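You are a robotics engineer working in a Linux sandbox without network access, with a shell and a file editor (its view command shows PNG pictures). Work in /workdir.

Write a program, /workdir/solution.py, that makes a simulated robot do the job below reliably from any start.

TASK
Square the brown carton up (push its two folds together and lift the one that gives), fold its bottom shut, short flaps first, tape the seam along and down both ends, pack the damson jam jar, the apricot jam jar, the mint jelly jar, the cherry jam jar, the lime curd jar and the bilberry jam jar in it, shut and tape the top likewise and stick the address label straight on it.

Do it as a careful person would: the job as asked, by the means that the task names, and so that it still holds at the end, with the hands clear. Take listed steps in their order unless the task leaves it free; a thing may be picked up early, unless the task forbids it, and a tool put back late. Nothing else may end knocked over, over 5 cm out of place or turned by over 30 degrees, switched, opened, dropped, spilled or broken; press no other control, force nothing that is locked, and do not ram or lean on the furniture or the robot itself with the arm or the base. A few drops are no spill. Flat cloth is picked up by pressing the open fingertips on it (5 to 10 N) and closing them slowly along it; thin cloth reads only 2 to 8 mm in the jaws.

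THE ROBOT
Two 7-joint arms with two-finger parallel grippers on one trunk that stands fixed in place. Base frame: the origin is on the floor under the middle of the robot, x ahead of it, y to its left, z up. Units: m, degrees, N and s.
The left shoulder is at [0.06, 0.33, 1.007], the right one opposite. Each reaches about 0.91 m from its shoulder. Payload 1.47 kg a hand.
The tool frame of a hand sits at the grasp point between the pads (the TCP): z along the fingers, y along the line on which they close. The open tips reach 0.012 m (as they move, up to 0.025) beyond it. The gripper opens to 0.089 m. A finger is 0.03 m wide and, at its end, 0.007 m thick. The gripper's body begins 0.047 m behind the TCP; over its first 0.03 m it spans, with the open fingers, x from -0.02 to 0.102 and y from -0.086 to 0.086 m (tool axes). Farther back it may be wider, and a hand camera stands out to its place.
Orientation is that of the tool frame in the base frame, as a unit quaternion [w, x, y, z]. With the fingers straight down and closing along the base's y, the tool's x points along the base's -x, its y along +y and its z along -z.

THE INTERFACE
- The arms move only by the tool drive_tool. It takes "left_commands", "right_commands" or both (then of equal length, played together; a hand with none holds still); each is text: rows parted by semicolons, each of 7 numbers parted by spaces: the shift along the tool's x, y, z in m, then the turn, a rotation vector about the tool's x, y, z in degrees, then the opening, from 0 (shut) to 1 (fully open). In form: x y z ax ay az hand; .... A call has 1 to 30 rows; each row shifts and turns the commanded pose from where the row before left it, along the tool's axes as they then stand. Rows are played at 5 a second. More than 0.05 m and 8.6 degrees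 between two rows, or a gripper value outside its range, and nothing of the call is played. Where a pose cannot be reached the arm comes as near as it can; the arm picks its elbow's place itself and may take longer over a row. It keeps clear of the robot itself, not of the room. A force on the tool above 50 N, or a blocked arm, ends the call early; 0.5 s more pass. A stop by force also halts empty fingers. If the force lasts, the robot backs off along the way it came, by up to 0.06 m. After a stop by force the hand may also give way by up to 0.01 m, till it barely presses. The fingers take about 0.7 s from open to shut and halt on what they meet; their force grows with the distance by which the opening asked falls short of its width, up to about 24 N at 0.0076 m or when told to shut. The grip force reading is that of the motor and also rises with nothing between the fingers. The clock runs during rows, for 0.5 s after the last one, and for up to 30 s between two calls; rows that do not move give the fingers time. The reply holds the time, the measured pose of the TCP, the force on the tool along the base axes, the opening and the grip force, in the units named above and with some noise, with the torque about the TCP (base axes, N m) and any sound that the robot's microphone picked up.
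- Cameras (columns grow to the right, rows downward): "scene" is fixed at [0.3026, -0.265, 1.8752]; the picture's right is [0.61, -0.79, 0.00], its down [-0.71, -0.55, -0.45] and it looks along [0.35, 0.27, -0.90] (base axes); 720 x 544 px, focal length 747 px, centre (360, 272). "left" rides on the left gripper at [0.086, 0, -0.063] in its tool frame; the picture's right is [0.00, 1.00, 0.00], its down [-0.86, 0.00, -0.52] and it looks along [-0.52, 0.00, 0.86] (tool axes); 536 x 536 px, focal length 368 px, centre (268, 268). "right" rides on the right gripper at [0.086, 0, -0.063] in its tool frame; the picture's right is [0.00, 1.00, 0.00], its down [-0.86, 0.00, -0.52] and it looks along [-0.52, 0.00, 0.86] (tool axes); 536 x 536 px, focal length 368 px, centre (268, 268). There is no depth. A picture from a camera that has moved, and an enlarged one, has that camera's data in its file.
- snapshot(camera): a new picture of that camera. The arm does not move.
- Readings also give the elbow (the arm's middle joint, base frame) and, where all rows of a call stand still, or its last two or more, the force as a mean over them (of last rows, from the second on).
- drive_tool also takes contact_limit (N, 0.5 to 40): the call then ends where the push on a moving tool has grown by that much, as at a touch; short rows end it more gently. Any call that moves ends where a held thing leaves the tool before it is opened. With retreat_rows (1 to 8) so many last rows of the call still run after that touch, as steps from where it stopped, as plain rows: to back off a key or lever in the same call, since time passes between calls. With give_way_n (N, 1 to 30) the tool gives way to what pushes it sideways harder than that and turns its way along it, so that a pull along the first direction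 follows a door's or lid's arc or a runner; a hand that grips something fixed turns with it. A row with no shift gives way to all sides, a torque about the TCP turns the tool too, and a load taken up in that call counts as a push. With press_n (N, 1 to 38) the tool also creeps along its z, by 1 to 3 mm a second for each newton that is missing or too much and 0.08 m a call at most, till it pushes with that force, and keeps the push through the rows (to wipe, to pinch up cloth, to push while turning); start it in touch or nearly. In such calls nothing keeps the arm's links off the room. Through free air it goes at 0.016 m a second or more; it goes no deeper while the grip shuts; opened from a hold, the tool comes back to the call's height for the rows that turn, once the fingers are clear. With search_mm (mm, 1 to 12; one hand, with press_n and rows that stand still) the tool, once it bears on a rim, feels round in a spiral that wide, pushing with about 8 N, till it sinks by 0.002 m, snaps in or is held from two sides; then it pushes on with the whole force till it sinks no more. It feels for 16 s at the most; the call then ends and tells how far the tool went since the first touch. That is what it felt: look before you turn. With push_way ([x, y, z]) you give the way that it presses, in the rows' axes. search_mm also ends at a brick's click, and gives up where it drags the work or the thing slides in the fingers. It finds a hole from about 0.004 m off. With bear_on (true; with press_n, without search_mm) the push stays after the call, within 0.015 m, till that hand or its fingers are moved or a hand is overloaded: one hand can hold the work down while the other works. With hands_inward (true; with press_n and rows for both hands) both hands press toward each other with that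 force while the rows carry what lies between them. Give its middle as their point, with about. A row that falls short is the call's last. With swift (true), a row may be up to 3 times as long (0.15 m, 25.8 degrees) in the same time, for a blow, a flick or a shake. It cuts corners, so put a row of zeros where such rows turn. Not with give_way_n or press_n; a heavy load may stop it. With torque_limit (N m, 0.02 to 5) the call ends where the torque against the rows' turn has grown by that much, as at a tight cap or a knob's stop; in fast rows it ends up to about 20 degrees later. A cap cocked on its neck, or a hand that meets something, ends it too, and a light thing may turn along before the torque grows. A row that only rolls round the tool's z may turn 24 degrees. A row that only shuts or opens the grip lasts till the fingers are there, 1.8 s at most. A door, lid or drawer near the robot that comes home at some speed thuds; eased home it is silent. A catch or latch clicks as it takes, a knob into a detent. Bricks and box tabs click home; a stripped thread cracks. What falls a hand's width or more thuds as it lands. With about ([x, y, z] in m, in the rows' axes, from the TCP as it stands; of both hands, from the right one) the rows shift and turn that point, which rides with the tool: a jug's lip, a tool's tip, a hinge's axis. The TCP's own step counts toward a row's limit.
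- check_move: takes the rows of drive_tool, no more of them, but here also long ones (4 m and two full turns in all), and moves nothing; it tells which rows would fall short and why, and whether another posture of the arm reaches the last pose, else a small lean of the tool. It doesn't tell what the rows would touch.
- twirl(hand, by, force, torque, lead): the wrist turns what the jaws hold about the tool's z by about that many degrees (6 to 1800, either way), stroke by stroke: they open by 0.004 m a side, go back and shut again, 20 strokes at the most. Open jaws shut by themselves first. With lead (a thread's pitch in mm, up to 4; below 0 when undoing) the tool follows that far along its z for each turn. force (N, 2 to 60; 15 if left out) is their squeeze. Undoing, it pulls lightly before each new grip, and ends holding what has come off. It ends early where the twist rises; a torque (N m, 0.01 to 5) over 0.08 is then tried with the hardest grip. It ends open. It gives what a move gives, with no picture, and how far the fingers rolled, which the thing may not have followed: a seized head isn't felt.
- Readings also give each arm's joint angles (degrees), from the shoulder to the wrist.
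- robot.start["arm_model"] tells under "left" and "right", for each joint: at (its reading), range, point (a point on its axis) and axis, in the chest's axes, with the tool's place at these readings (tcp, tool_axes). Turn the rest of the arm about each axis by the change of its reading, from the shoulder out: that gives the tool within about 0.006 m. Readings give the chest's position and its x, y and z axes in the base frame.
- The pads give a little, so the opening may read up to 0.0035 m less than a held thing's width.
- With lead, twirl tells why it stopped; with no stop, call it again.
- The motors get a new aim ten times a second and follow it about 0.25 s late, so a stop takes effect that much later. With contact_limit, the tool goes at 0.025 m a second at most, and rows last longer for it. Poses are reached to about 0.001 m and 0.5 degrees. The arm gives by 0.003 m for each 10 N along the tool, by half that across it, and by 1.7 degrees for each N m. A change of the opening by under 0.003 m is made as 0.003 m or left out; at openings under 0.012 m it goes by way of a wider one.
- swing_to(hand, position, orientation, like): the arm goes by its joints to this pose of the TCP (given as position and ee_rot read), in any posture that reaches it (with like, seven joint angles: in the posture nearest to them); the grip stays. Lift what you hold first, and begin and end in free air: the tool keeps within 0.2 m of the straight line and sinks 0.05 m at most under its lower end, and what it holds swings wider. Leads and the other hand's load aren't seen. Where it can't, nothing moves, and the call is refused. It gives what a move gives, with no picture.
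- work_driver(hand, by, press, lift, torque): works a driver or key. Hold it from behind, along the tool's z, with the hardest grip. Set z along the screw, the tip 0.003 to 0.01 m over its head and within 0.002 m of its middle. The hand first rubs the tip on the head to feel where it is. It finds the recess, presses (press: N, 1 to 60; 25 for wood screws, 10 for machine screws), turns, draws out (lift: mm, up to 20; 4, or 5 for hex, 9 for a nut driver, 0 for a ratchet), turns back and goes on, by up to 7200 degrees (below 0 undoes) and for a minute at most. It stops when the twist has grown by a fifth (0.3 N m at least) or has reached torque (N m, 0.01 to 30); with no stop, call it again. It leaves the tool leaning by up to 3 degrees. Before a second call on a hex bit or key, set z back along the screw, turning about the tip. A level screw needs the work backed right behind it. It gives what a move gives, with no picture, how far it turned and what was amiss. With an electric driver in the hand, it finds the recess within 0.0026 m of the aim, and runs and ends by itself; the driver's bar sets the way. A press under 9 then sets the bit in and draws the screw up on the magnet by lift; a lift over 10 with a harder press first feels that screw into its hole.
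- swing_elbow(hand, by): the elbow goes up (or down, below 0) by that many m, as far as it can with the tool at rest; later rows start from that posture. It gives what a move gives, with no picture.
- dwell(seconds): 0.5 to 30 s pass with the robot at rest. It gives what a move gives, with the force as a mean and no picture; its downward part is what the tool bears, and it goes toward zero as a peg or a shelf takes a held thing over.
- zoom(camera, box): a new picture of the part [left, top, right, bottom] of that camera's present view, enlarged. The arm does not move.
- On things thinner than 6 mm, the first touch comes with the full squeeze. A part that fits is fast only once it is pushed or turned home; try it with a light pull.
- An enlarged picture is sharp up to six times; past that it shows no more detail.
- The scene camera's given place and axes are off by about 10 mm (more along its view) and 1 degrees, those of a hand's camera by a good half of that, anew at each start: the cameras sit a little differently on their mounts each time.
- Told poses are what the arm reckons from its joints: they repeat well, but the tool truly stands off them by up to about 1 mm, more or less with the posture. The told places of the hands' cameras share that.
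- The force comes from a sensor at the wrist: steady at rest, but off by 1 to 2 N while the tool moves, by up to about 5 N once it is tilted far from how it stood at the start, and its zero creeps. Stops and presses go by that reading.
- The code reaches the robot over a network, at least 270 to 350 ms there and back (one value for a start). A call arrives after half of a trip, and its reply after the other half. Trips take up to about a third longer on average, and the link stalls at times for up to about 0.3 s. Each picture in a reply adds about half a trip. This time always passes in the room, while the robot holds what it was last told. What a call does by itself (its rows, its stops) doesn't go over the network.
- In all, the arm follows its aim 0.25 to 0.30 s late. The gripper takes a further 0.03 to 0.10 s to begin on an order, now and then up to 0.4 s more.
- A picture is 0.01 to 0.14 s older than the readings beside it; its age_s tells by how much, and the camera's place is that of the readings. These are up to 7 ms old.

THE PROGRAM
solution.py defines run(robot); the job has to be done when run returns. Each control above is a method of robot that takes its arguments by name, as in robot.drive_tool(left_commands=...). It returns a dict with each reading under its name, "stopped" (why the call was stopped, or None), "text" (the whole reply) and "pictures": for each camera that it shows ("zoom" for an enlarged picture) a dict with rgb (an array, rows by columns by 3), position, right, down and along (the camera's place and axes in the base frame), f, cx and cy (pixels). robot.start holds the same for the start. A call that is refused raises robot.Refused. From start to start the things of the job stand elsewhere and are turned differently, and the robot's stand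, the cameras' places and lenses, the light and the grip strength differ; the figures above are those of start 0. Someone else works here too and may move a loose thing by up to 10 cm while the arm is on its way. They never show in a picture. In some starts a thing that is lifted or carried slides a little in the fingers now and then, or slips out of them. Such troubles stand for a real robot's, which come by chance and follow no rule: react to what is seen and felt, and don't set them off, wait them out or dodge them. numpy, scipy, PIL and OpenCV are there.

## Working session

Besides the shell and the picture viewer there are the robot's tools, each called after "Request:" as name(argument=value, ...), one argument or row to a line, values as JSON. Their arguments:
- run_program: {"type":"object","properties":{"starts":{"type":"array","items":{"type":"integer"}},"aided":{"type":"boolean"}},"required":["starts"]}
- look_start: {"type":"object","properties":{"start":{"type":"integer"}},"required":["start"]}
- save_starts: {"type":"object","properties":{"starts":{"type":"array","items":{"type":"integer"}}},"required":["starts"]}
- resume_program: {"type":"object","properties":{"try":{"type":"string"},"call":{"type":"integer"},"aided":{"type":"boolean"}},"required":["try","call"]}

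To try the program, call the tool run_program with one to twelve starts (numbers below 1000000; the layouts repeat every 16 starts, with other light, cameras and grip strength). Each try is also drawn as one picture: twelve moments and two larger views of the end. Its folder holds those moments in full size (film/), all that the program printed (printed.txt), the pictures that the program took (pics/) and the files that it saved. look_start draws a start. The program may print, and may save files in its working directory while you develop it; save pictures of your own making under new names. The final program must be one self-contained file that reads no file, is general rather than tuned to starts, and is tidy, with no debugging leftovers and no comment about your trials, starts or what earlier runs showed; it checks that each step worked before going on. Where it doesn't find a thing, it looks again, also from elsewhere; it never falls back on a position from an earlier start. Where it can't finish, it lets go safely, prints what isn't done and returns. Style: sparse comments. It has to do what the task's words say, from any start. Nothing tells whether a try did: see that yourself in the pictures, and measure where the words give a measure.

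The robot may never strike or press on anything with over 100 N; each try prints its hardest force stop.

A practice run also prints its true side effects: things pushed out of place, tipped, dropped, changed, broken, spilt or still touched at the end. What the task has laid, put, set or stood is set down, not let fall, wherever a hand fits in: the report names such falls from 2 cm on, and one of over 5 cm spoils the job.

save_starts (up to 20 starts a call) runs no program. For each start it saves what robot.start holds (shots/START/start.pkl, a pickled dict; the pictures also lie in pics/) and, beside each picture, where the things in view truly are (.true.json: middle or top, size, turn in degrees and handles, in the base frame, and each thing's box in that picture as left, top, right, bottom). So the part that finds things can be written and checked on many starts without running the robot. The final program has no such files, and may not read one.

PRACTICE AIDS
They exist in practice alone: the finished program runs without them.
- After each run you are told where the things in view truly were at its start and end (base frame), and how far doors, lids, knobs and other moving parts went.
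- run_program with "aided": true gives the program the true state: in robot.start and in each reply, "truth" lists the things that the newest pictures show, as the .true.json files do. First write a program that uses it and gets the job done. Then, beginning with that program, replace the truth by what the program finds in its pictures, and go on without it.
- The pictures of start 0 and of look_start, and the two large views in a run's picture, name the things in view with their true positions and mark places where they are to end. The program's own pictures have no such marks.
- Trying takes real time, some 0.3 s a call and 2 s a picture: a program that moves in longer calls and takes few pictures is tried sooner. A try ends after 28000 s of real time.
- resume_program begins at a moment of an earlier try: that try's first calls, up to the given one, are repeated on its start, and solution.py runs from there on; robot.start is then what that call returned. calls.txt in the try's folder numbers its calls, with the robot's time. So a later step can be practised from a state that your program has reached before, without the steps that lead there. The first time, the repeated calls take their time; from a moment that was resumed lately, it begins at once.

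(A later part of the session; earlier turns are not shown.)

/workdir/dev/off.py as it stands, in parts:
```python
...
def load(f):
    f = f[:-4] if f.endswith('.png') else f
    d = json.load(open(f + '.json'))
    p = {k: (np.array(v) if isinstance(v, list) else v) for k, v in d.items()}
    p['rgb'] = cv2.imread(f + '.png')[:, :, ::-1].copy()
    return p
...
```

```bash
cd /workdir/dev; sed -n 1,400p p2_job.py
```

```text
JAR_WIDTH = 0.05
JAR_GRIP = 0.8
LEANS = (0, 15, 30, 45)
SLOTS = [(u, v) for u in (-0.042, 0.042) for v in (-0.056, 0, 0.056)]
PACKED_LID = LID + 0.008
ON_FLAPS, UPRIGHT, LYING = 0.876, 0.7925, 0.828
WORK_YAW = -15
GUN_GRIP = A([-0.203, 0.032, 0.773])
ROLLER = A([0.203, 0.032, 0.004])
ROLLER_RADIUS = 0.0125
TAIL = 0.005
FEEDER_TOP = 0.816
LABEL_END = A([0.04, 0.04, HIGH])


def seat(pose, z, turn=np.eye(3)):
    """A function that takes a goal from a thing's own frame into the base frame."""
    axes = rot(Z, pose[2]) @ turn
    return lambda p, R, opening=None: (level(pose, z) + axes @ p, axes @ R, opening)


def pair(at, goals):
    return {h: at(*goal) for h, goal in goals.items()}


def moved(goal, by):
    return (goal[0] + by, *goal[1:])


def backed(goal, distance):
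    return moved(goal, -distance * goal[1][:, 2])


def block(low, high, pitch=0.015):
    grids = [np.linspace(a, b, 2 + int((b - a) / pitch)) for a, b in zip(low, high)]
    return np.stack(np.meshgrid(*grids), -1).reshape(-1, 3)


def hand_distance(points, goals):
    """How near a hand comes to each of the points on its way through the goals."""
    nearest = np.full(len(points), np.inf)
    for p, R, opening in goals:
        w = opening * STROKE / 2
        boxes = A([[[-0.016, w, -0.012], [0.016, w + 0.008, tip(opening)]], [[-0.016, w, -0.03], [0.016, w + 0.022, -0.012]],
                   [[-0.02, 0, -0.06], [0.02, w + 0.04, -0.03]], [[-0.04, 0, -0.3], [0.04, 0.05, -0.047]],
                   [[-0.057, 0, -0.121], [0, 0.03, -0.081]], [[0, 0, -0.095], [0.107, 0.045, -0.06]]])
        seen = (points - p) @ R
        seen[:, 1] = abs(seen[:, 1])
        outside = np.maximum(np.maximum(boxes[:, None, 0] - seen, seen - boxes[:, None, 1]), 0)
        nearest = np.minimum(nearest, norm(outside, axis=-1).min(0))
    return nearest


def clearance(points, goals):
    return hand_distance(points, goals).min(initial=1.0)


def rectangle_distance(points, pose, half):
    seen = (points - level(pose, 0)) @ rot(Z, pose[2])
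    return norm(np.maximum(abs(seen[..., :2]) - half, 0), axis=-1)


def fold_grips(angle, squeeze):
    """The hands at the two folds of a carton that has opened by angle, measured from the left fold."""
    reach = tip(0.5)
    fold = A([0, -0.24 - 0.17 * cos(angle), 0.002 + 0.17 * sin(angle)])
    R = rot(X, np.degrees(np.arctan2(fold[2] - 0.004, -fold[1])) * -1) @ hanging(-90)
    right = fold - R @ [squeeze - 0.015, 0, reach - 0.006 - 0.01 * min(1, angle / 60)]
    lean = 0.9 * max(0, angle - 45)
    L = rot(X, -lean) @ hanging(-90)
    height = 0.0025 + 0.03 * sin(lean)
    inward = squeeze + ((height - 0.004) * cos(angle) / sin(angle) if lean else 0)
    return {'left': (A([0, -inward, height]) - L @ [0.015, 0, reach], L, 0.5), 'right': (right, R, 0.5)}


def squaring(flat, advance, x):
    """The hands' goals that open the flat carton and bring it straight, and where it lies on the way."""
    start = np.r_[place([[0, 0.205, 0]], flat)[0, :2], flat[2]]
    end = A([x, flat[1] + 0.205 - advance, 0])
    steps, covered = [], []
    for angle in np.r_[2:16:1.2, 16:30:2.4, 30:105:3.7]:
        fold = start + (end - start) * (cos(2) - cos(angle)) / (cos(2) - cos(104))
        steps.append(pair(seat(fold, TABLE), fold_grips(angle, np.interp(angle, [16, 30, 60, 90], [0.014, 0.01, 0.004, 0.001]))))
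        half = 0.12 + 0.085 * max(0, cos(angle))
        covered.append((np.r_[place([[0, -half, 0]], fold)[0, :2], fold[2]], (0.137, half)))
    return pair(seat(start, TABLE), fold_grips(2, -0.007)), steps, covered, end


def clasp(half, height, tilt, squeeze, camera):
    """Fingertips on the walls at y = +-half, the hands leaning toward z by tilt and their cameras toward camera * z."""
    corner = 0.012 * np.sign(tilt)
    goals = {}
    for h, s in SIDE.items():
        R = frame(-s * cos(tilt) * Y - sin(tilt) * Z, camera * Z)
        goals[h] = A([0, s * (half + 0.004 - squeeze), height + corner]) - R @ [corner * camera, 0, tip(0.55) - 0.004], R, 0.55
    return goals


def flap_pinches(angle, opening, leans, beyond=0.0):
    """The hands at the edges of the long flaps, which stand outward by angle."""
    goals = {}
    for (h, s), lean in zip(SIDE.items(), leans):
        edge = A([0, s * 0.087, 0.0505]) + rot(X, -s * angle) @ [0, 0, 0.0865 + beyond]
        goals[h] = edge, rot(X, -s * min(angle, 66)) @ rot(Y, -lean) @ hanging(0), opening
    return goals


def on_flap(outward, along, angle, radius):
    """Place and normal on the outside of a flap that is folded in by angle."""
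    hinge = outward * (0.121 if outward[0] else 0.087) + Z * (0.047 if outward[0] else 0.0505)
    normal = outward * cos(angle) + Z * sin(angle)
    return hinge + along + radius * (Z * cos(angle) - outward * sin(angle)) + 0.002 * normal, normal


def short_flap_pushes(angle, gap=0.0):
    """The open left hand pushes the far flap, and ends astride both; the right one pushes the near flap."""
    L = rot(Y, -25 * max(0, 1 - angle / 80)) @ rot(X, -22) @ hanging(-90)
    p = touch(*on_flap(X, 0.022 * Y, angle, 0.0745), L, 0, gap)[0] + 0.013 * L[:, 2] + STROKE / 2 * L[:, 1]
    R = rot(Z, 15) @ rot(Y, -55) @ hanging(0)
    return {'left': (p, L, 1.0), 'right': touch(*on_flap(-X, 0.015 * Y, angle, 0.055), R, 0, gap)}


def long_flap_push(h, angle, gap=0.0):
    s = SIDE[h]
    return touch(*on_flap(s * Y, -0.02 * X, angle, 0.07), rot(X, -55 * s) @ hanging(0), 0, gap)


class Roller:
    """Leads the tape gun's roller round the carton. A step is a place (u, z) on its outline,
    the way the outline faces there (0 at the far end, 90 on top) and the gun's tilt."""

    def __init__(self, arms, carton, height):
        self.arms, self.at, self.axes = arms, seat(carton, height), rot(Z, carton[2])
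        self.offset, self.idle = np.zeros(3), np.zeros(3)
        self.step = LONG, 0.1, 0, 12

    def goal(self, u, z, facing, tilt, push=0.0, gap=0.0):
        """The hand's goal for a step, allowing for how the arm gives under the push."""
        normal = A([cos(facing), 0, sin(facing)])
        R = frame(Y, A([sin(tilt), 0, -cos(tilt)]))
        give = push * (0.00065 * normal + 0.00135 * (normal @ R[:, 1]) * R[:, 1])
        return self.at(A([u, 0, z]) + (ROLLER_RADIUS + gap) * normal - give + self.offset - R @ ROLLER, R)

    def come(self):
        over = self.goal(*self.step, gap=0.02)
        self.arms.go({'right': [self.arms.within_reach('right', *goal[:2]) for goal in (moved(over, A([-0.05, -0.2, 0.02])), over)]}, hold=1)

    def roll(self, *steps, push=6.0):
        """Rolls through the steps, then corrects the way by the push that is felt. Tells that push."""
        self.step = _, _, facing, tilt = steps[-1]
        self.arms.go({'right': [self.goal(*step, push) for step in steps]}, step=0.008, turn=4, hold=2)
        normal = A([cos(facing), 0, sin(facing)])
        felt = (self.arms.force('right') - self.idle) @ self.axes @ normal
        self.offset += normal * np.clip(felt - push, -5, 5) * (0.00065 + 0.00135 * cos(facing - tilt) ** 2) * 0.8
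        return felt

    def bear(self, step, push):
        """Feels for an end wall till the roller pushes on it."""
        for _ in range(5):
            if self.roll(step, push=push) > 0.8 * push:
                return
        if abs(self.offset[0]) > 0.012:
            raise Snag('the roller does not meet the end wall')

    def climb(self):
        """Sticks the tape to the far end and takes it up onto the top."""
        self.arms.move('right', *self.goal(LONG, TAIL, 0, 8, gap=0.018), hold=3)
        self.idle = self.arms.force('right')
        self.arms.heard.clear()
        self.roll((LONG, TAIL, 0, 6), push=1.5)
        self.bear((LONG, TAIL, 0, 6), 6)
        self.roll((LONG, 0.025, 0, 6))
        if 'rip' not in self.arms.heard:
            raise Snag('the tape does not stick')
        self.roll(*[(LONG, HIGH, facing, 6) for facing in (0, 30, 60, 90)], (0.105, HIGH, 90, 6))
        self.roll((0.06, HIGH, 90, 10))

    def descend(self):
        """Takes the tape down the near end, and tips the gun till its blade cuts."""
        # A hard push would lock the roller on the corner, so it goes round lightly.
        corner = [(-0.118, HIGH, 90, 63, 5), (-0.12, HIGH, 115, 65, 4), (-LONG, 0.049, 145, 67, 2.5),
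                  (-LONG, 0.049, 175, 68, 1), (-LONG, 0.042, 180, 68, 1)]
        self.arms.go({'right': [self.goal(*step) for step in corner]}, step=0.008, turn=4)
        self.bear((-LONG, 0.042, 180, 68), 5)
        self.roll((-LONG, 0.025, 180, 68), push=5)
        self.roll((-LONG, TAIL, 180, 68), push=5)
        self.arms.heard.clear()
        for z, tilt, push in ((TAIL, 45, 1), (TAIL, 36, 1), (TAIL, 31, 1), (0.008, 30, 3), (0.012, 28, 5)):
            self.step = -LONG, z, 180, tilt
            self.arms.move('right', *self.goal(*self.step, push), turn=5, hold=1)
            if 'snap' in self.arms.heard:
                return
        raise Snag('the tape is not cut')

    def leave(self):
        u, _, facing, tilt = self.step
        away = self.goal(u, 0.13, facing, tilt, gap=0.03)
        way = self.goal(*self.step, gap=0.025), away, moved(away, A([-0.8 * u, -0.25, 0]))
        self.arms.go({'right': [self.arms.within_reach('right', *goal[:2]) for goal in way]})


class Job:
    def __init__(self, robot):
        self.arms = Arms(robot)
        self.mounts = {h: np.zeros(6) for h in SIDE}
        self.jars, self.packed = {}, {}
        self.work = self.gun = self.label = self.carton = self.height = None
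        self.state = 'flat'
        self.retries = 0

    # Looking

    def view(self, h):
        return View(self.arms.snap(h), h, self.arms.gap(h), self.mounts[h])

    def aside(self, h):
        """Shifts the cameras' places for a second look."""
        return A([(0, 0, 0), (0.03, 0.04 * SIDE[h], 0), (-0.04, -0.02 * SIDE[h], 0.02)][self.retries % 3])

    def look_round(self):
        """Pictures of the whole table, from four places for each hand."""
        self.arms.rest()
        ways = {}
        for h, s in SIDE.items():
            ways[h] = [viewpoint(self.aside(h) + [0.56, 0.42 * s, 1.22], [0.6, 0.33 * s, TABLE], -s * Y),
                       viewpoint(self.aside(h) + [0.46, 0.25 * s, 1.27], [0.53, 0.25 * s, TABLE], X),
                       viewpoint(self.aside(h) + [0.52, 0.44 * s, 1.2], [0.58, 0.55 * s, TABLE], s * Y),
                       viewpoint(self.aside(h) + [0.54, 0.16 * s, 1.2], [0.6, 0.26 * s, TABLE], s * Y)][::s]
        views = []
        for k in range(4):
            self.arms.go({h: [(*ways[h][k], 1.0)] for h in SIDE}, hold=1)
            views += [self.view(h) for h in SIDE]
        self.arms.rest()
        return views

    def look_down(self, h, target, top, height=0.3):
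        eye = target + height * Z + self.aside(h)
        while not self.arms.reaches(h, *viewpoint(eye, target, top)):
            eye = eye + 0.02 * unit(level(self.arms.shoulder[h] - eye, 0))
        self.arms.move(h, *viewpoint(eye, target, top), 1.0, hold=1)
        return self.view(h)

    def look_at_carton(self):
        middle = level(self.carton, self.height)
        goals = {h: viewpoint(middle + [-0.12, 0.24 * s, 0.3] + self.aside(h), middle, Z) for h, s in SIDE.items()}
        self.arms.go({h: [self.arms.raised(h, goal[0][2]), (*goal, 1.0)] for h, goal in goals.items()}, hold=1)
        return [self.view(h) for h in SIDE]

    def find_carton(self, state=None):
        """Finds the carton, and checks that it has come into the state, if one is given."""
        state = state or self.state
        for _ in range(3):
            views = self.look_at_carton()
            if state == 'tube':
                pose, fit, angle = find_tube(views, self.carton)
                changed = angle > 66
            else:
                outline = box_outline(state, self.height)
                pose, fit = max((outline.fit(views, self.carton, *span) for span in ((0.02, 6), (0.12, 20))), key=lambda f: f[1])
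                changed = state == self.state or fit > box_outline(self.state, self.height).fit(views, pose, 0.004, 1)[1]
            shift, self.carton = norm((pose - self.carton)[:2]), pose
            if shift < 0.04:
                break
        if fit < 0.38:
            raise Snag('the carton is not to be seen')
        if not changed:
            raise Snag('the carton has sprung back')
        self.state = state
        return views

    def name_jars(self, views):
        """Gives each jar that is not packed yet the place of the lid that matches its colour best."""
        groups = gather([lid for view in views for lid in find_lids(view)], 0.02)
        groups = [g for g in groups if all(norm(g[0][0] - p) > 0.03 for p in self.packed.values())]
        names = [name for name in JARS if name not in self.packed]
        if len(groups) < len(names):
            raise Snag('not all jars are to be seen')
        costs = A([[mismatch(name, [hue for _, hue in g]) + 10 / len(g) for g in groups] for name in names]).reshape(len(names), len(groups))
        self.jars = {names[i]: np.median([c for c, _ in groups[k]], 0) for i, k in zip(*linear_sum_assignment(costs))}

    def follow_jars(self, view):
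        """Notes where the jars in a picture stand now. Tells their names."""
        lids = [lid for lid in find_lids(view) if all(norm(lid[0] - p) > 0.03 for p in self.packed.values())]
        names = list(self.jars)
        costs = A([[mismatch(name, [hue]) + 300 * norm(c - self.jars[name]) for c, hue in lids] for name in names])
        seen = {names[i]: lids[k][0] for i, k in zip(*linear_sum_assignment(np.minimum(costs, 50))) if costs[i, k] < 50}
        self.jars.update(seen)
        return list(seen)

    def survey(self):
        """Finds all the things on the table; the first time, it also calibrates the cameras and chooses where to work."""
        views = self.look_round()
        if self.work is None:
            self.mounts = calibrate(views)
        self.name_jars(views)
        gun, (label, whiteness) = find_gun(views), find_label(views)
        self.gun = self.gun if gun is None else gun
        self.label = label if whiteness > 0.9 else self.label
        if self.gun is None or self.label is None:
            raise Snag('the tape gun or the label is not to be seen')
        if self.state == 'flat':
            self.flat, fit = find_flat(views)
            if fit < 0.18:
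                raise Snag('the flat carton is not to be seen')
        else:
            self.find_carton()
        if self.work is None:
            plan = Plan(views)
            edge = plan.front_edge()
            self.card, self.spots = plan.card(), plan.free_top(edge)
            self.work = A([np.clip(edge + 0.135, 0.555, 0.6), 0.01, WORK_YAW])

    # Keeping clear

    def fixtures(self):
        """Points on the things that stay where they are."""
        clouds = [place(block([-0.057, -0.06, TABLE], [0.085, 0.06, FEEDER_TOP]), self.label),
                  place(block([-0.3, 0.018, 0.76], [-0.16, 0.045, 0.785]), self.gun),
                  place(block([-0.16, -0.013, 0.76], [0.013, 0.114, 0.8]), self.gun)]
        if self.card is not None:
            foot = np.linspace(*self.card, 30)
            clouds += [foot + up * A([0.3, 0, 1]) for up in np.arange(0, 0.28, 0.015)]
        return np.concatenate(clouds)

    def obstacles(self, without=None):
        rim = np.concatenate([ring(12) * JAR_WIDTH / 2 - depth * Z for depth in (0, 0.02, 0.04)] + [np.zeros((1, 3))])
        clouds = [self.fixtures()] + [p + rim for name, p in self.jars.items() if name != without]
        if self.state == 'spread':
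            clouds.append(place(box_outline('spread', self.height).pieces.reshape(-1, 3), self.carton))
        return np.concatenate(clouds)

    def plan_squaring(self):
        """The least shift of the flat carton, and the least advance of its left fold, that leave the hands room."""
        fixtures = self.fixtures()
        shifts = sorted(block([-0.1, -0.12, 0], [0.04, 0.12, 0], 0.0201), key=norm)
        for shift in [np.zeros(3)] + shifts:
            for advance in (0.15, 0.2):
                ready, steps, covered, _ = squaring(self.flat + shift, advance, self.work[0])
                goals = [(h, goal) for step in [ready] + steps[::3] for h, goal in step.items()]
                if all(self.arms.reaches(h, *goal) for h, goal in goals) and clearance(fixtures, [g for _, g in goals]) > 0.008:
                    return shift, advance, [g for _, g in goals], covered
        raise Snag('there is no room to open the carton')

    def in_the_way(self, spots, goals=(), covered=(), margin=0.0):
        rooms = [hand_distance(spots - 0.023 * Z, goals) - 0.043, rectangle_distance(spots, self.work, (0.5, 0.17)) - 0.06,
                 norm((spots - place([GUN_GRIP], self.gun))[:, :2], axis=1) - 0.1]
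        return np.min(rooms + [rectangle_distance(spots, pose, half) - 0.035 for pose, half in covered], 0) < margin

    # Jars

    def jar_grips(self, h, spot, lean):
        out = azimuth(spot - self.arms.shoulder[h])
        for turn in np.arange(-40, 41, 10) if lean else np.arange(-90, 91, 15):
            goal = level(spot, JAR_GRIP - 0.01 * lean / 45), rot(Z, out + turn) @ rot(Y, -lean) @ hanging(0), 0.85
            if self.arms.reaches(h, *moved(goal, 0.09 * Z)) and norm(self.arms.stretch(h, *goal[:2])) > 0.27:
                yield goal, turn

    def best_grip(self, name, spot, hands, leans):
        """Hand, goal and lean for holding a jar at spot, and how much room there is."""
        others = self.obstacles(name)
        others = others[norm(others - spot, axis=1) < 0.35]
        choices = []
        for h in hands:
            for lean in leans:
                for goal, turn in self.jar_grips(h, spot, lean):
                    room = clearance(others, [goal, backed(goal, 0.03), backed(goal, 0.06)])
                    merit = min(room, 0.016) - 1e-4 * lean - 2e-5 * abs(turn) + 0.02 * SIDE[h] * spot[1]
                    choices.append((merit, h, goal, lean, room))
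        return max(choices, key=lambda c: c[0])[1:] if choices else (None, None, 0, -1)

    def travel(self, h, goal, height, **options):
        """Goes to the goal no lower than height."""
        over = self.arms.within_reach(h, level(goal[0], max(goal[0][2], height)), goal[1])
        self.arms.go({h: [self.arms.raised(h, height), over, goal]}, **options)

    def pick_jar(self, name, leans):
        """Looks at the jar from close by, follows it if it has moved, and lifts it."""
        arms = self.arms
        for _ in range(4):
            spot = self.jars[name]
            h, goal, lean, room = self.best_grip(name, spot, SIDE, leans)
            if room < 0.002:
                raise Snag('there is no way to grip the %s jar' % name)
            for other, s in SIDE.items():
                if other != h and (s * arms.aim[other][0][1] < 0.25 or arms.aim[other][0][2] < 0.88):
                    self.travel(other, (A([0.42, 0.33 * s, 1.05]), hanging(0)), 1.0)
            self.travel(h, backed(goal, 0.11), self.headroom(), hold=1)
            if name not in self.follow_jars(self.view(h)):
                raise Snag('the %s jar is not where it was' % name)
            if norm(self.jars[name] - spot) < 0.008:
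                break
        else:
            raise Snag('the %s jar does not stay put' % name)
        goal = moved(goal, self.jars[name] - spot)
        arms.move(h, *backed(goal, 0.055))
        if arms.move(h, *goal, contact_limit=6):
            raise Snag('something is in the way of the %s jar' % name)
        arms.grip(h, JAR_WIDTH)
```

```bash
cd /workdir/dev; sed -n 400,790p p2_job.py
```

```text
        arms.grip(h, JAR_WIDTH)
        arms.move(h, goal[0] + 0.07 * Z, step=0.02)
        return h, lean

    def headroom(self):
        return 0.92 if self.state == 'flat' else 1.0

    def set_down(self, h, goal, clear, touch=3):
        """Lowers a held thing from clear above the goal till it stands. Tells how much too high it is."""
        self.arms.move(h, *moved(goal, clear * Z)[:2])
        self.arms.move(h, *moved(goal, -0.008 * Z)[:2], step=0.005, contact_limit=touch)
        return self.arms.pose(h)[0][2] - goal[0][2]

    def put(self, h, goal, height):
        """Carries the held thing to the goal, sets it down and leaves it."""
        arms = self.arms
        self.travel(h, moved(goal, 0.09 * Z)[:2], height)
        self.set_down(h, goal, 0.03)
        arms.release(h, arms.holding[h] + 0.024)
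        arms.move(h, *backed(goal, 0.1)[:2])

    def park(self, name, blocked):
        """Moves the jar to a free place, from where the upright hand can take it later."""
        h, lean = self.pick_jar(name, LEANS)
        spots = self.spots[~blocked]
        spots = spots[[self.arms.reaches(h, level(p, 0.93), hanging(0)) for p in spots]]
        room = KDTree(self.obstacles(name)[:, :2]).query(spots[:, :2])[0]
        merit = np.minimum(room, 0.075) - 0.08 * norm(spots - self.jars[name], axis=1)
        for k in np.argsort(-merit)[:60]:
            _, goal, _, gap = self.best_grip(name, spots[k], [h], [lean])
            if room[k] > 0.036 and gap > 0.008:
                self.put(h, goal, self.headroom() - 0.035)
                self.jars[name] = level(goal[0], LID)
                return
        raise Snag('there is no free place for the %s jar' % name)

    def awkward(self, name):
        return self.best_grip(name, self.jars[name], SIDE, [0])[3] < 0.005

    def make_room(self):
        """Moves jars that stand in the way or out of easy reach to the sides, and the flat carton clear of the rest."""
        seen = True
        for _ in range(20):
            shift, _, goals, covered = self.plan_squaring()
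            covered += [(self.flat, (0.137, 0.205))] * bool(shift.any())
            blocking = self.in_the_way(A(list(self.jars.values())), goals, covered)
            names = [name for name, blocks in zip(self.jars, blocking) if blocks or self.awkward(name)]
            if names:
                ease = lambda name: min(self.best_grip(name, self.jars[name], SIDE, LEANS)[3], 0.012) + 0.01 * abs(self.jars[name][1])
                self.park(max(names, key=ease), self.in_the_way(self.spots, goals, covered, 0.008))
                seen = False
            elif not seen:
                self.survey()
                seen = True
            elif shift.any():
                self.slide_flat(shift)
                self.survey()
            else:
                return
        raise Snag('there is no room to open the carton')

    def slot(self, name, h):
        """The place in the carton for this jar that leaves the others within reach of their hands."""
        at = seat(self.carton, JAR_GRIP + 0.007)
        slots = [at(A([u, v, 0]), hanging(-90 if v > 0 else 90))[:2] for u, v in SLOTS]
        slots = [s for s in slots if all(norm((s[0] - p)[:2]) > 0.03 for p in self.packed.values())]
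        hands = {other: 'left' if p[1] > 0 else 'right' for other, p in self.jars.items()} | {name: h}
        if len(slots) < len(hands):
            raise Snag('there is no room in the carton')
        costs = [[norm(self.arms.stretch(hand, *s)) ** 8 for s in slots] for hand in hands.values()]
        goal = slots[linear_sum_assignment(costs)[1][list(hands).index(name)]]
        for p in self.packed.values():
            apart = level(goal[0] - p, 0)
            goal = moved(goal, unit(apart) * np.clip(0.055 - norm(apart), 0, 0.005))
        return goal

    def pack(self, name):
        arms = self.arms
        if name in self.packed:
            return
        if self.awkward(name):
            self.park(name, self.in_the_way(self.spots))
        h, _ = self.pick_jar(name, [0])
        goal = self.slot(name, h)
        above = arms.within_reach(h, *moved(goal, 0.19 * Z))
        arms.go({h: [arms.raised(h, 1.0), above]})
        if self.set_down(h, goal, 0.085, 4) > 0.015:
            raise Snag('the %s jar does not go down into the carton' % name)
        arms.release(h, 0.058)
        arms.go({h: [moved(goal, 0.085 * Z), moved(goal, 0.13 * Z), (*above[:2], 1.0)]}, hold=1)
        self.packed[name] = level(goal[0], PACKED_LID)
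        del self.jars[name]
        self.follow_packed([self.view(h)])
        arms.move(h, A([0.48, 0.3 * SIDE[h], 1.02]))

    def follow_packed(self, views):
        """Notes where the jars stand in the carton. Tells which of them are not to be seen."""
        lids = [c for view in views for c, _ in find_lids(view, PACKED_LID)]
        missing = []
        for name, p in self.packed.items():
            near = [c for c in lids if norm(c - p) < 0.025]
            if near:
                self.packed[name] = np.median(near, 0)
            else:
                missing.append(name)
        return missing

    def check_packing(self):
        self.arms.rest()
        above = self.look_down('left', level(self.carton, PACKED_LID), X, 0.34)
        missing = self.follow_packed([above] + self.find_carton())
        missing += [name for name, p in self.packed.items() if rectangle_distance(p, self.carton, (LONG, WIDE)) > 0]
        if missing:
            raise Snag('the %s jar does not stand in the carton' % missing[0])

    # The carton

    def slide_flat(self, shift):
        arms = self.arms
        press = lambda gap: touch(level(self.flat, TABLE + 0.008), Z, hanging(0), 0.8, gap)
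        self.travel('left', press(0.025), 0.92)
        arms.move('left', *press(-0.002), step=0.005, hold=1)
        arms.move('left', *arms.shifted('left', shift), step=0.008, hold=1)
        arms.move('left', *arms.shifted('left', 0.15 * Z))

    def square(self):
        arms = self.arms
        self.make_room()
        advance = self.plan_squaring()[1]
        ready, steps, _, end = squaring(self.flat, advance, self.work[0])
        arms.both([{h: arms.within_reach(h, *moved(goal, 0.2 * Z)) for h, goal in ready.items()},
                   {h: moved(goal, 0.06 * Z) for h, goal in ready.items()}])
        if arms.both([ready], contact_limit=8):
            raise Snag('something is in the way at the folds')
        arms.both(steps[:1], step=0.005)
        arms.check_clasp(6)
        arms.both(steps[1:])
        # Bent well past square, the walls spring back to square.
        arc = lambda angle: 0.17 * A([0, -cos(angle), sin(angle)])
        bent = lambda angle, lift=0.0: moved(steps[-1]['right'], arc(angle) - arc(104) + lift * Z)
        left = steps[-1]['left']
        arms.go({'left': [moved(left, A([0, 0.02, 0.015])), moved(left, A([0, 0.04, 0.06])), moved(left, A([0, 0.16, 0.2]))],
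                 'right': [bent(108), bent(110), bent(112)]}, step=0.02)
        arms.go({'right': [bent(120), bent(128)]}, step=0.012)
        arms.go({'right': [bent(135), bent(142), bent(150)]}, step=0.004, contact_limit=10)
        arms.go({'right': [bent(angle, 0.0003 * (140 - angle)) for angle in range(130, 70, -10)] +
                          [moved(bent(80), A([0, -0.03, 0.08]))]}, step=0.012)
        self.carton, self.height, self.state = end - [0, 0.115, 0], LYING, 'tube'

    def stand_up(self):
        """Takes the lying tube between the fingertips and stands it on its top flaps."""
        arms = self.arms
        start, end = self.carton, A([self.work[0] - 0.025, 0.03, 0])
        lying = lambda squeeze, lift=0.0, tilt=28: pair(seat(start, LYING + lift), clasp(0.122, 0, tilt, squeeze, 1))
        standing = lambda squeeze, lift=0.0: pair(seat(end, ON_FLAPS + lift, rot(Y, 90)), clasp(0.122, 0, 0, squeeze, 1))
        arms.both([lying(-0.03, 0.16), lying(-0.03, 0.02), lying(-0.02)])
        arms.both([lying(0.005)], step=0.008, hold=2)
        arms.check_clasp(3)
        arms.both([lying(0.005, 0.12, 15)], step=0.02)
        arms.both([pair(seat(start + k * (end - start), LYING + 0.12, rot(Y, 90 * k)), clasp(0.122, 0, 15 * (1 - k), 0.005, 1))
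                   for k in np.linspace(0, 1, 16)[1:]])
        arms.both([standing(0.005, 0.012)], step=0.02)
        arms.both([standing(0.005, 0.001)], step=0.004, hold=1)
        arms.both([standing(-0.02)], step=0.008)
        arms.both([standing(-0.04, 0.05), standing(-0.06, 0.2)])
        self.carton, self.height, self.state = end - [0, 0, 90], ON_FLAPS, 'open'

    def spread_flaps(self):
        """Takes the long flaps, turns the carton by them if it stands crosswise, and bends them outward."""
        arms = self.arms
        start = self.carton
        crosswise = abs(start[2] - WORK_YAW) > 20
        end = self.work if crosswise else start
        leans = (30, -8 if crosswise else 10)
        at = seat(start, self.height)
        above = pair(at, flap_pinches(0, 0.6, leans, 0.06))
        arms.both([{h: moved(goal, A([0, 0.12 * SIDE[h], 0.02])) for h, goal in above.items()}, above])
        arms.both([pair(at, flap_pinches(0, 0.6, leans))], step=0.02)
        if crosswise:
            arms.both([pair(at, flap_pinches(0, 0, leans))], hold=4)
            arms.both([pair(seat(start + k * (end - start), self.height + 0.012), flap_pinches(0, 0, leans)) for k in np.linspace(0, 1, 16)])
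            at = seat(end, self.height)
            arms.both([pair(at, flap_pinches(0, 0, leans))], step=0.006, hold=1)
        arms.both([pair(at, flap_pinches(angle, 0.15, leans)) for angle in np.r_[0, 0, 0:76:6.25, 75:34:-8]])
        arms.both([pair(at, flap_pinches(35, 0.5, leans, beyond)) for beyond in (0, 0, 0.06)], step=0.02)
        self.carton = end
        self.find_carton('spread')

    def fold(self):
        """Folds the short flaps in and the long ones over them."""
        arms = self.arms
        at = seat(self.carton, self.height)
        near = lambda goal, *by: at(*moved(goal, A(by)))
        ready = short_flap_pushes(0, 0.02)
        arms.both([{'left': near(ready['left'], -0.03, 0.1, 0.07), 'right': near(ready['right'], -0.02, -0.12, 0.12)},
                   {'left': near(ready['left'], 0, 0, 0.05), 'right': near(ready['right'], -0.02, 0, 0.04)}, pair(at, ready)])
        arms.both([pair(at, short_flap_pushes(angle)) for angle in np.linspace(0, 97, 14)], hold=1)
        held = short_flap_pushes(97)
        long = lambda h, *angles: [at(*long_flap_push(h, angle)) for angle in angles]
        first, second = long_flap_push('right', -38, 0.02), long_flap_push('left', -38, 0.02)
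        arms.go({'right': [near(held['right'], -0.06, 0, 0.04), near((held['right'][0], first[1]), -0.08, -0.22, 0.06),
                           near(first, 0, -0.04, 0.01), at(*first)] + long('right', *range(-35, 81, 10), 80)})
        arms.go({'left': [at(*backed(held['left'], 0.12)), near(second, 0, 0.05, 0.13), near(second, 0, 0.04, 0.01), at(*second)],
                 'right': long('right', 80, 90, 93, 93)})
        arms.go({'left': long('left', *range(-35, 86, 10), 92)}, hold=1)
        arms.go({h: long(h, 80, 70, 60, 50, 40, 30) + [near(long_flap_push(h, 30), 0, 0.08 * s, 0.08)] for h, s in SIDE.items()})
        self.find_carton('folded')

    def turn_over(self):
        arms = self.arms
        start, end = self.carton, self.work
        lifted = 0.94

        def grasp(k, z, squeeze):
            """The hands after share k of the half turn, with the gripped point at height z."""
            pose, turn = start + k * (end - start), rot(Y, -180 * k)
            return pair(seat(pose, z, turn), clasp(WIDE, 0, 40 * (1 - 2 * k), squeeze, -1))
        low, high = ON_FLAPS - 0.02, UPRIGHT + 0.02
        arms.both([grasp(0, 1.05, -0.08), grasp(0, low + 0.03, -0.025), grasp(0, low, -0.02)])
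        arms.both([grasp(0, low, 0.005)], step=0.008, hold=2)
        arms.check_clasp(3)
        arms.both([grasp(0, lifted, 0.005)], step=0.02)
        arms.both([grasp(k, lifted, 0.005) for k in np.linspace(0, 1, 30)[1:]])
        arms.both([grasp(1, high + 0.015, 0.005)], step=0.02)
        arms.both([grasp(1, high, 0.005)], step=0.004, hold=1)
        arms.both([grasp(1, high, -0.02)], step=0.008)
        arms.both([grasp(1, high + 0.04, -0.03), grasp(1, 1.0, -0.07)])
        self.carton, self.height, self.state = end, UPRIGHT, 'open'

    # Taping

    def take_gun(self):
        """Lifts the tape gun. Gives a function that checks that it still sits in the fingers as it was gripped."""
        arms = self.arms
        for _ in range(3):
            view = self.look_down('right', place([[-0.16, 0.032, 0.78]], self.gun)[0], heading(self.gun[2]))
            seen = find_gun([view])
            if seen is None:
                raise Snag('the tape gun is not where it was')
            shift, self.gun = norm((seen - self.gun)[:2]), seen
            if shift < 0.02:
                break
        goal = place([GUN_GRIP], self.gun)[0], hanging(self.gun[2]), 0.6
        arms.go({'right': [moved(goal, 0.12 * Z), moved(goal, 0.045 * Z)]})
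        if arms.move('right', *goal, contact_limit=6):
            raise Snag('something is in the way of the tape gun')
        arms.grip('right', 0.022)
        view = self.view('right')
        gauge = hub_gauge(view, self.gun)
        rim = gauge(view)
        if np.ptp(np.sort(rim)[1:-1]) > 0.005:
            raise Snag('the tape gun is held in the wrong place')
        arms.go({'right': [moved(goal, 0.07 * Z)[:2], arms.within_reach('right', *moved(goal, 0.28 * Z)[:2])]}, step=0.02)

        def check_seat():
            if np.sort(abs(gauge(self.view('right')) - rim))[-2] > 0.003:
                raise Snag('the tape gun has slid in the fingers')
        return check_seat

    def tape(self):
        """The left hand holds the flaps down while the right one rolls the tape up the far end, along and down."""
        arms = self.arms
        arms.rest()
        check_seat = self.take_gun()
        check_seat()
        roller = Roller(arms, self.carton, self.height)
        front, side = rot(Y, -35) @ hanging(0), rot(X, -35) @ hanging(-90)
        hold = lambda u, R, opening, gap: roller.at(*touch(A([u, 0, HIGH]), Z, R, opening, gap))
        aside = 0.15 * roller.axes[:, 1]
        arms.move('left', *hold(-0.06, front, 1, 0.11))
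        arms.go({'left': [hold(-0.06, front, o, gap) for o, gap in ((1, 0.06), (0.9, 0.03), (0.6, 0.01), (0.4, -0.006))]}, step=0.008)
        try:
            roller.come()
            check_seat()
            roller.climb()
            self.state = 'shut'
            arms.go({'left': [hold(-0.07, front, 0.4, 0.04), moved(hold(-0.07, front, 0.5, 0.06), aside), moved(hold(0.02, side, 0.5, 0.06), aside)]})
            roller.roll((-0.02, HIGH, 90, 35))
            roller.roll((-0.095, HIGH, 90, 57))
            arms.go({'left': [hold(0.02, side, 0.5, gap) for gap in (0.04, 0.01, 0.002, -0.007)]}, hold=1)
            roller.descend()
        finally:
            roller.leave()
        arms.go({'left': [hold(0.02, side, 0.5, 0.02), moved(hold(0.02, side, 0.5, 0.12), aside)]})
        self.put('right', arms.taken['right'], 1.05)
        arms.rest()
        if taped_share(self.find_carton(), self.carton, self.height + HIGH) < 0.9:
            raise Snag('the tape does not cover the seam')

    # The label

    def thumb(self, along, gap):
        """The shut right hand on the label, so far from its far end."""
        return seat(self.carton, self.height)(*touch(LABEL_END - along * X, Z, rot(X, 20) @ hanging(0), 0, gap))

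    def lay_label(self):
        """Takes the label by its overhanging third and lays it on the carton, far end first."""
        arms = self.arms
        arms.rest()
        seen, whiteness = find_label([self.look_down('left', level(self.label, FEEDER_TOP), X, 0.26)])
        if whiteness < 0.9:
            raise Snag('the label is not where it was')
        self.label = seen
        tab = rot(Y, 32)

        def pinch(hinge, swing, opening=None):
            """The hand on the label's near third, whose crease lies at hinge."""
            R = tab @ rot(Z, swing) @ frame(X, Y)
            return hinge - 0.021 * tab[:, 0] - tip(0) * R[:, 2], R, opening
        feeder, crease = seat(self.label, FEEDER_TOP), -0.019 * X
        peeling = [crease + [-0.02, 0, 0.02], crease + [-0.07, 0, 0.05], crease + [-0.07, 0, 0.17]]
        for swing in (0, 20, -20, 40, -40, 55):
            way = [feeder(*pinch(hinge, swing)) for hinge in [crease - 0.05 * X] + peeling]
            if min(norm(arms.stretch('left', *goal[:2])) for goal in way) > 0.25:
                break
        self.travel('left', feeder(*pinch(crease + [-0.05, 0, 0.01], swing, 0.6)), 0.93)
        arms.move('left', *feeder(*pinch(crease, swing)), step=0.01)
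        arms.move('left', opening=0, hold=4)
        arms.go({'left': way[1:]}, step=0.012)
        at = seat(self.carton, self.height)
        laying = lambda angle, lift=0.0: at(*pinch(LABEL_END + 0.076 * A([-cos(angle), 0, sin(angle)]) + lift * Z, swing))
        self.travel('left', laying(63, 0.025), 1.0, hold=2)
        arms.go({'left': [laying(63, -0.002)] + [laying(angle) for angle in range(58, 0, -7)]}, step=0.008, hold=1)
        self.travel('right', moved(self.thumb(0.02, 0.04), -0.1 * Y), 0.95)
        arms.go({'right': [self.thumb(0.02, gap) for gap in (0.03, 0.008, -0.003)]}, hold=1)
        arms.move('left', opening=0.14, hold=3)
        end, back = arms.aim['left'][0], -rot(Z, self.carton[2]) @ tab[:, 0]
        arms.move('left', end + 0.03 * back, step=0.005)
        arms.go({'left': [(end + 0.06 * back,), (end + 0.06 * back + [0.04, 0.2, 0.1], hanging(90))]})

    def seen_label(self):
        """The label's pose, if it lies on the carton."""
        middle = seat(self.carton, self.height)(LABEL_END - 0.057 * X, np.eye(3))[0]
        self.arms.rest()
        seen, whiteness = find_label([self.look_down('left', middle, X)], middle[2], middle)
        self.arms.rest()
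        return seen if whiteness > 0.9 else None

    def stick_label(self):
        arms = self.arms
        laid = self.retries and self.seen_label() is not None
        if not laid:
            self.lay_label()
        for along in (0.057, 0.095) + (0.02,) * bool(laid):
            arms.go({'right': [arms.shifted('right', 0.03 * Z)] + [self.thumb(along, gap) for gap in (0.03, 0.015, 0.005, -0.003)]}, hold=2)
        arms.move('right', *arms.shifted('right', 0.08 * Z))
        seen = self.seen_label()
        if seen is None or abs(wrap(seen[2] - self.carton[2], 180)) > 8:
            raise Snag('the label does not lie straight on the carton')

    # The whole job

    def let_go(self):
        """Puts back what the hands hold and takes them out of the way."""
        arms = self.arms
        idle = [h for h in SIDE if h not in arms.holding]
        if idle:
            arms.go({h: [(None, None, min(1, arms.gap(h) / STROKE + 0.15))] for h in idle}, hold=3)
            arms.go({h: [arms.within_reach(h, *moved(backed(arms.aim[h], 0.04), up * Z)) for up in (0, 0.08)] for h in idle}, step=0.02)
        for h in list(arms.holding):
            self.put(h, arms.taken[h], 1.05)
        arms.rest()

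    def attempt(self, step):
        """Does a step. After a snag it lets go, looks at everything afresh and tries again."""
        for self.retries in range(5):
            try:
                if self.retries and step != self.survey:
                    self.survey()
                return step()
            except Snag as snag:
                trouble = snag
                self.let_go()
        raise trouble

    def steps(self):
        jobs = {'square the carton up': [self.survey, self.square, self.find_carton],
                'fold the bottom shut': [self.stand_up, self.find_carton, self.spread_flaps, self.fold],
                'tape the bottom': [self.tape],
                'turn the carton over': [self.turn_over, self.find_carton, self.spread_flaps],
                **{'pack the %s jar' % name: [partial(self.pack, name)] for name in JARS},
                'shut the top': [self.check_packing, self.fold],
                'tape the top': [self.tape],
                'stick the label on': [self.stick_label]}
        return [(name, step) for name, steps in jobs.items() for step in steps]
```

```bash
cd /workdir/dev; cat p3_dev.py; cat off.py; cat lg.sh; cat x3.py; ls ../runs | tail -20
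```

```text
import glob, os, pickle, sys, time, traceback, json
RESUME = None
FIRST, LAST = 0, 99
#CONFIG
LOG = []


def fmt(v, k=3):
    return ' '.join('%.*f' % (k, x) for x in v)


def log(*a):
    with open('log.txt', 'a') as f:
        print(*a, file=f)


def truth_line(T):
    s = []
    for n, t in T.items():
        if 'now' in t:
            w = n.split()[2:]
            s.append('%s%s=%.0f' % (w[0][0].upper(), w[1][0], t['now']))
    s.sort()
    if 'brown carton inside' in T: s.append('in %s yaw %s' % (T['brown carton inside']['top'], T['brown carton inside']['yaw']))
    if 'red tape gun' in T and T['red tape gun']['centre'][2] > 0.775: s.append('gun %s tilt %s' % (T['red tape gun']['centre'], T['red tape gun']['tilt']))
    if 'brown carton' in T: s.append('tilt %s' % T['brown carton'].get('tilt'))
    return ' '.join(s)


_call = Arms.call
def call(self, name, **kw):
    self.n = CALLS[0] = getattr(self, 'n', 0) + 1
    who = [f.name + ':' + str(f.lineno) for f in traceback.extract_stack()[:-1] if f.name not in ('go', 'move', 'both', 'snap', 'view', 'run', '<listcomp>', '<lambda>')][-2:]
    try:
        r = _call(self, name, **kw)
    except Exception as e:
        log('[%d]' % self.n, name, who, 'REFUSED', str(e)[:200]); raise
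    L = self.last
    s = '[%d t=%.0f] %s %s' % (self.n, L['clock'], name[:5], '<'.join(who[::-1]))
    if name == 'snapshot':
        T = {t['name']: t for t in r.get('truth', [])}
        self.truth = T
        s += ' ' + kw['camera'] + ' ' + truth_line(T)
        if T: json.dump(T, open('truth_%03d.json' % self.n, 'w'))
    else:
        for h in SIDE:
            if h + '_commands' in kw or kw.get('hand') == h or norm(self.force(h)) > 7:
                s += ' | %s %s F(%s) T(%s) o=%.1f J(%s)' % (h[0].upper(), fmt(L[h + '_position']), fmt(self.force(h), 1), fmt(L[h + '_torque'], 2), 1000 * self.gap(h), fmt(L[h + '_joint angles'], 0))
        known = ('clock', 'left_', 'right_', 'chest', 'left joints', 'right joints')
        s += ' ' + ' '.join('TOUCH' if 'as much as was asked' in l else l[:170] for l in r['text'].split('\n') if l and not l.startswith(known))
    log(s)
    return r
Arms.call = call


def true_carton(job, state, hands):
    T = job.arms.truth
    t = T['brown carton inside']
    if state == 'tube':
        yaw = wrap(t['yaw'] + 90)
        return np.r_[place([[0.045, 0, 0]], [*t['top'][:2], yaw])[0, :2], yaw]
    return np.r_[t['top'][:2], job.carton[2] + wrap(t['yaw'] - job.carton[2], 180)]


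_find = Job.find_carton
def find_carton(self, state=None):
    state = state or self.state
    expected = self.carton.copy()
    try:
        return _find(self, state)
    finally:
        try: true = true_carton(self, state, SIDE)
        except Exception: true = self.carton
        log('CARTON', state, self.arms.n, 2, 'height', self.height, 'expected', fmt(expected), 'true', fmt(true), 'err', fmt((self.carton - true) * [1000, 1000, 1], 1))
Job.find_carton = find_carton
_init = Snag.__init__
def snag_init(self, *a):
    _init(self, *a); f = traceback.extract_stack()[-2]
    log('SNAG', a, f.name, f.lineno); print('snag', CALLS[0], *a)
Snag.__init__ = snag_init
CALLS = [0]
def logged(name):
    f = globals()[name]
    def g(*a, **k):
        r = f(*a, **k); log('VISION', name, np.array2string(np.hstack(r), precision=3) if r is not None and not isinstance(r, float) and (not isinstance(r, tuple) or r[0] is not None) else r); return r
    globals()[name] = g
for _n in ('find_tube', 'taped_share', 'find_label', 'find_flat', 'find_gun'): logged(_n)


_fp = Job.follow_packed
def follow_packed(self, views):
    seen = [[c for c, _ in find_lids(v, PACKED_LID)] for v in views]
    r = _fp(self, views)
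    log('PACKED', [sum(any(norm(c - p) < 0.025 for c in s) for s in seen) for p in self.packed.values()], r, ' '.join('%.0f,%.0f' % tuple(1000 * ((p - level(self.carton, 0)) @ rot(Z, self.carton[2]))[:2]) for p in self.packed.values()))
    return r
Job.follow_packed = follow_packed
_hg = hub_gauge
GAUGE = [None]
def hub_gauge(view, gun):
    g = _hg(view, gun); r0 = g(view); log('HUB0', fmt(1000 * r0, 1))
    def h(v):
        r = g(v); log('HUB %.1f' % (1000 * np.sort(abs(r - r0))[-2])); return r
    GAUGE[0] = h
    return h
_lv = Roller.leave
def leave(self):
    _lv(self); log('OFFSET', fmt(1000 * self.offset, 1), self.step); GAUGE[0](View(self.arms.snap('right'), 'right', 0.022, np.zeros(6)))
Roller.leave = leave
#EXTRA

def run(robot):
    job = Job(robot)
    first = 0
    if robot.start['clock'] > 0:
        for f in glob.glob('/workdir/runs/*/state_*.pkl'):
            if '/%03d_' % RESUME in f:
                d = pickle.load(open(f, 'rb'))
                if norm(A(d['at']) - np.r_[robot.start['left_position'], robot.start['right_position']]) < 0.001 and abs(d['clock'] - robot.start['clock']) < 3:
                    job.__dict__.update(d['job']); job.arms.aim, job.arms.n, first = d['aim'], d['n'], d['k']
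        assert first, 'no state'
    for k, (name, step) in list(enumerate(job.steps()))[first:LAST + 1]:
        L = job.arms.last
        pickle.dump(dict(job={a: b for a, b in job.__dict__.items() if a != 'arms'}, aim=job.arms.aim, n=getattr(job.arms, 'n', 0), k=k,
                         at=np.r_[L['left_position'], L['right_position']], clock=L['clock']), open('state_%02d.pkl' % k, 'wb'))
        log('=== STEP', k, name, getattr(step, '__name__', ''), 'after call', getattr(job.arms, 'n', 0))
        try:
            job.attempt(step) if hasattr(job, 'attempt') else step()
        except Exception as e:
            log(traceback.format_exc())
            print('FAILED step', k, name, repr(e)[:200], 'call', job.arms.n)
            job.arms.snap('scene')
            return
    job.arms.snap('scene')
    print('done', job.arms.last['clock'])
import json, glob, pickle, sys, time, os
for _f in ('p0_core.py', 'p1_vision.py'):
    if os.path.exists('/workdir/dev/' + _f): exec(open('/workdir/dev/' + _f).read())
np.set_printoptions(precision=4, suppress=True, linewidth=160)
def load(f):
    f = f[:-4] if f.endswith('.png') else f
    d = json.load(open(f + '.json'))
    p = {k: (np.array(v) if isinstance(v, list) else v) for k, v in d.items()}
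    p['rgb'] = cv2.imread(f + '.png')[:, :, ::-1].copy()
    return p
def things(s):
    T = {}
    for f in glob.glob('/workdir/shots/%d/pics/*.true.json' % (s % 16)):
        for t in json.load(open(f))['things']: T[t['name']] = t
    return T
def montage(ims, cols, out='/workdir/tmp/a.png'):
    h, w = max(i.shape[0] for i in ims), max(i.shape[1] for i in ims)
    rows = (len(ims) + cols - 1) // cols
    M = np.zeros((rows * h, cols * w, 3), np.uint8)
    for k, i in enumerate(ims):
        i = np.clip(i, 0, 255).astype(np.uint8)
        if i.ndim == 2: i = np.dstack([i] * 3)
        M[k // cols * h:k // cols * h + i.shape[0], k % cols * w:k % cols * w + i.shape[1]] = i
    cv2.imwrite(out, M[:, :, ::-1])
#!/bin/bash
# lg.sh run start from to [J|T]: compact log
awk -v a=$3 -v b=$4 '/^\[/{n=substr($1,2)+0} n>=a && n<=b' /workdir/runs/$(printf %03d $1)_start$2/log.txt | grep -v '^  ' | sed -E 's/<<module>:[0-9]+//; s/<attempt:[0-9]+//; s/ drive / /; s/; the commanded pose.*//' | { if [[ "$5" != *J* ]]; then sed -E 's/ J\([^)]*\)//g'; else cat; fi; } | { if [[ "$5" != *T* ]]; then sed -E 's/ T\([^)]*\)//g'; else cat; fi; } | cut -c1-260


def tilt_now(job):
    job.arms.snap('scene'); t = job.arms.truth.get('red tape gun')
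    return '%s/%.0f' % (t['tilt'], 1000 * t['centre'][2]) if t else '?'

def run(robot):
    job = Job(robot); arms = job.arms
    job.survey()
    for a, lean in TRIES:
        view = job.look_down('right', place([[-0.16, 0.032, 0.78]], job.gun)[0], heading(job.gun[2]))
        job.gun = find_gun([view])
        goal = place([[a, 0.032, 0.773]], job.gun)[0], rot(Z, job.gun[2]) @ rot(Y, -lean) @ hanging(0), 0.6
        arms.go({'right': [moved(goal, 0.12 * Z), goal]})
        arms.grip('right', 0.022)
        arms.move('right', goal[0] + 0.12 * Z, step=0.02, hold=5)
        s = tilt_now(job)
        arms.move('right', hold=25)
        print(a, lean, 'grip', arms.last['right_grip_force'], s, tilt_now(job), fmt(arms.last['right_torque'], 2))
        arms.snap('right')
        arms.move('right', goal[0] + 0.002 * Z, step=0.02, hold=2)
        arms.release('right', 0.05)
        arms.move('right', goal[0] + 0.12 * Z)
TRIES = [(-0.203, 0), (-0.203, 0), (-0.196, 0), (-0.203, 20), (-0.203, -15), (-0.203, 0)]
044_start54
044_start55
044_start56
045_start54
046_start54
047_start54
048_start16
048_start52
048_start54
048_start68
049_start10
049_start52
049_start55
049_start9
050_start11
050_start13
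050_start14
050_start15
050_start28
050_start55
```

```bash
cd /workdir/dev; cat > /tmp/m.py <<'E'
exec(open('/workdir/dev/off.py').read())
for f in sorted(glob.glob('/workdir/runs/*/state_01.pkl')):
    d = pickle.load(open(f,'rb'))['job']
    if 'mounts' in d: print(f.split('/')[-2], (1000*d['mounts']['left']).round(0), (1000*d['mounts']['right']).round(0))
E
python3 /tmp/m.py; ls ../runs/050_start11/pics | head -30; ls ../runs/050_start11 | head -20
```

```text
035_start0 [-1. -4.  5. -4.  2. -7.] [-5.  1. -4. -4. -2. -3.]
035_start1 [  4.   7.  -3.  -3.  -1. -11.] [-4.  2.  7.  8.  8. -4.]
036_start0 [-1. -2.  2. -3.  2. -9.] [-5.  1. -3. -3. -2. -2.]
036_start6 [ 3. 11. -4. -6. -4. -5.] [ 4. -1. -8. -5. -0.  2.]
036_start7 [ 4. -1.  4. -6.  8. -3.] [-2. -2.  2.  1.  3.  4.]
037_start0 [-1. -3.  4. -4.  1. -9.] [-5.  1. -4. -3. -3. -3.]
037_start6 [ 3. 10. -3. -7. -6. -2.] [ 4. -0. -8. -3. -1.  4.]
037_start7 [ 4. -1.  4. -6.  7. -0.] [-2. -2.  2.  1.  3.  3.]
042_start16 [ 1. -4.  6.  3. -5.  6.] [-0.  2.  5. -8. -9.  4.]
042_start17 [  5.  -4. -15.  -1.  -3.  -2.] [ 0. -6.  6.  2. 10. 10.]
042_start18 [-2. -2.  7. -6.  3.  3.] [  4.  -3.  -6.   3.  -3. -19.]
042_start19 [ -0.   3.  -1. -10.   8.   2.] [ 3. -0.  0.  8.  0. -1.]
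042_start22 [ 0. -3.  1. -2.  8.  4.] [  6.   1. -11. -14.   3.  -3.]
043_start32 [-10.   7. -14.  -3.  -7.  -9.] [ -8.  -6.   4. -13.  -3.   4.]
043_start33 [ 0. -8.  8.  5.  0. -9.] [ 3. -3. -1.  3.  1. 18.]
043_start34 [-4.  5. -8. 11.  2.  7.] [-5.  1. -1. -8. -0. 11.]
043_start35 [ 7.  1.  3. -6.  0. -5.] [ -3.  -2.  -5. -10.  -2.  -6.]
044_start49 [ -3.   1.   9.   3.  -1. -13.] [ 0. -2. -3. -2. -6. 13.]
044_start52 [ -2.   3.  -7. -10.   3.  -1.] [ 2.  2.  2. -4.  5. -2.]
044_start53 [-3.  0. -9.  1. -3.  2.] [ -5.  -1.   9. -12. -13.  14.]
044_start54 [ -0.   1. -12.  -7.   4.  -1.] [ -1.   2. -15.   8.   3.  -1.]
044_start55 [-5. -3. -3. -1. -4.  1.] [-5. -7.  1. -3.  9.  7.]
044_start56 [ -2.   2.   0.   4.  -3. -11.] [ 2. -1.  3. -5.  8. -1.]
049_start10 [ -1.   6. -12.  -7.  -8.  -2.] [-1. -2. -7.  4. 14. -8.]
049_start52 [ -2.   2.  -7. -12.   3.  -1.] [ 2.  2.  2. -4.  5. -2.]
049_start55 [-5. -3. -3. -1. -4. -0.] [-5. -8.  1. -4.  9.  8.]
049_start9 [ -0.  -7.  -0.  -2.   5. -10.] [ 2. -6. -5. -4. -7.  1.]
050_start11 [-0. -5. 22.  1. -1.  7.] [ 1. -7.  8.  1. -8. -5.]
050_start13 [ 2. -3. -6. -7. -2. -1.] [ 2. -4. 11. -1. -3. 10.]
050_start14 [-2.  3.  4. -2. -6. -4.] [ -1.  -2. -11.  -0.  -5.   0.]
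050_start15 [  8.  -2. -15.   1.   3.  -7.] [ 1. -2.  2. -0. -3.  3.]
050_start28 [ 1. -0. -7. -6. 12.  4.] [ 8. -0.  5. -3.  9. 12.]
050_start55 [-4. -4. -2. -2. -5.  1.] [-4. -7.  1. -2.  7.  8.]
000_left.json
000_left.png
000_right.json
000_right.png
000_scene.json
000_scene.png
006_left.json
006_left.png
007_right.json
007_right.png
009_left.json
009_left.png
010_right.json
010_right.png
013_left.json
013_left.png
014_right.json
014_right.png
017_left.json
017_left.png
018_right.json
018_right.png
025_left.json
025_left.png
033_left.json
033_left.png
034_right.json
034_right.png
036_left.json
036_left.png
calls.txt
film
film.png
log.txt
pics
printed.txt
solution.py
state_00.pkl
state_01.pkl
truth_004.json
truth_005.json
truth_007.json
truth_008.json
truth_010.json
truth_011.json
truth_013.json
truth_014.json
truth_019.json
truth_025.json
truth_026.json
```

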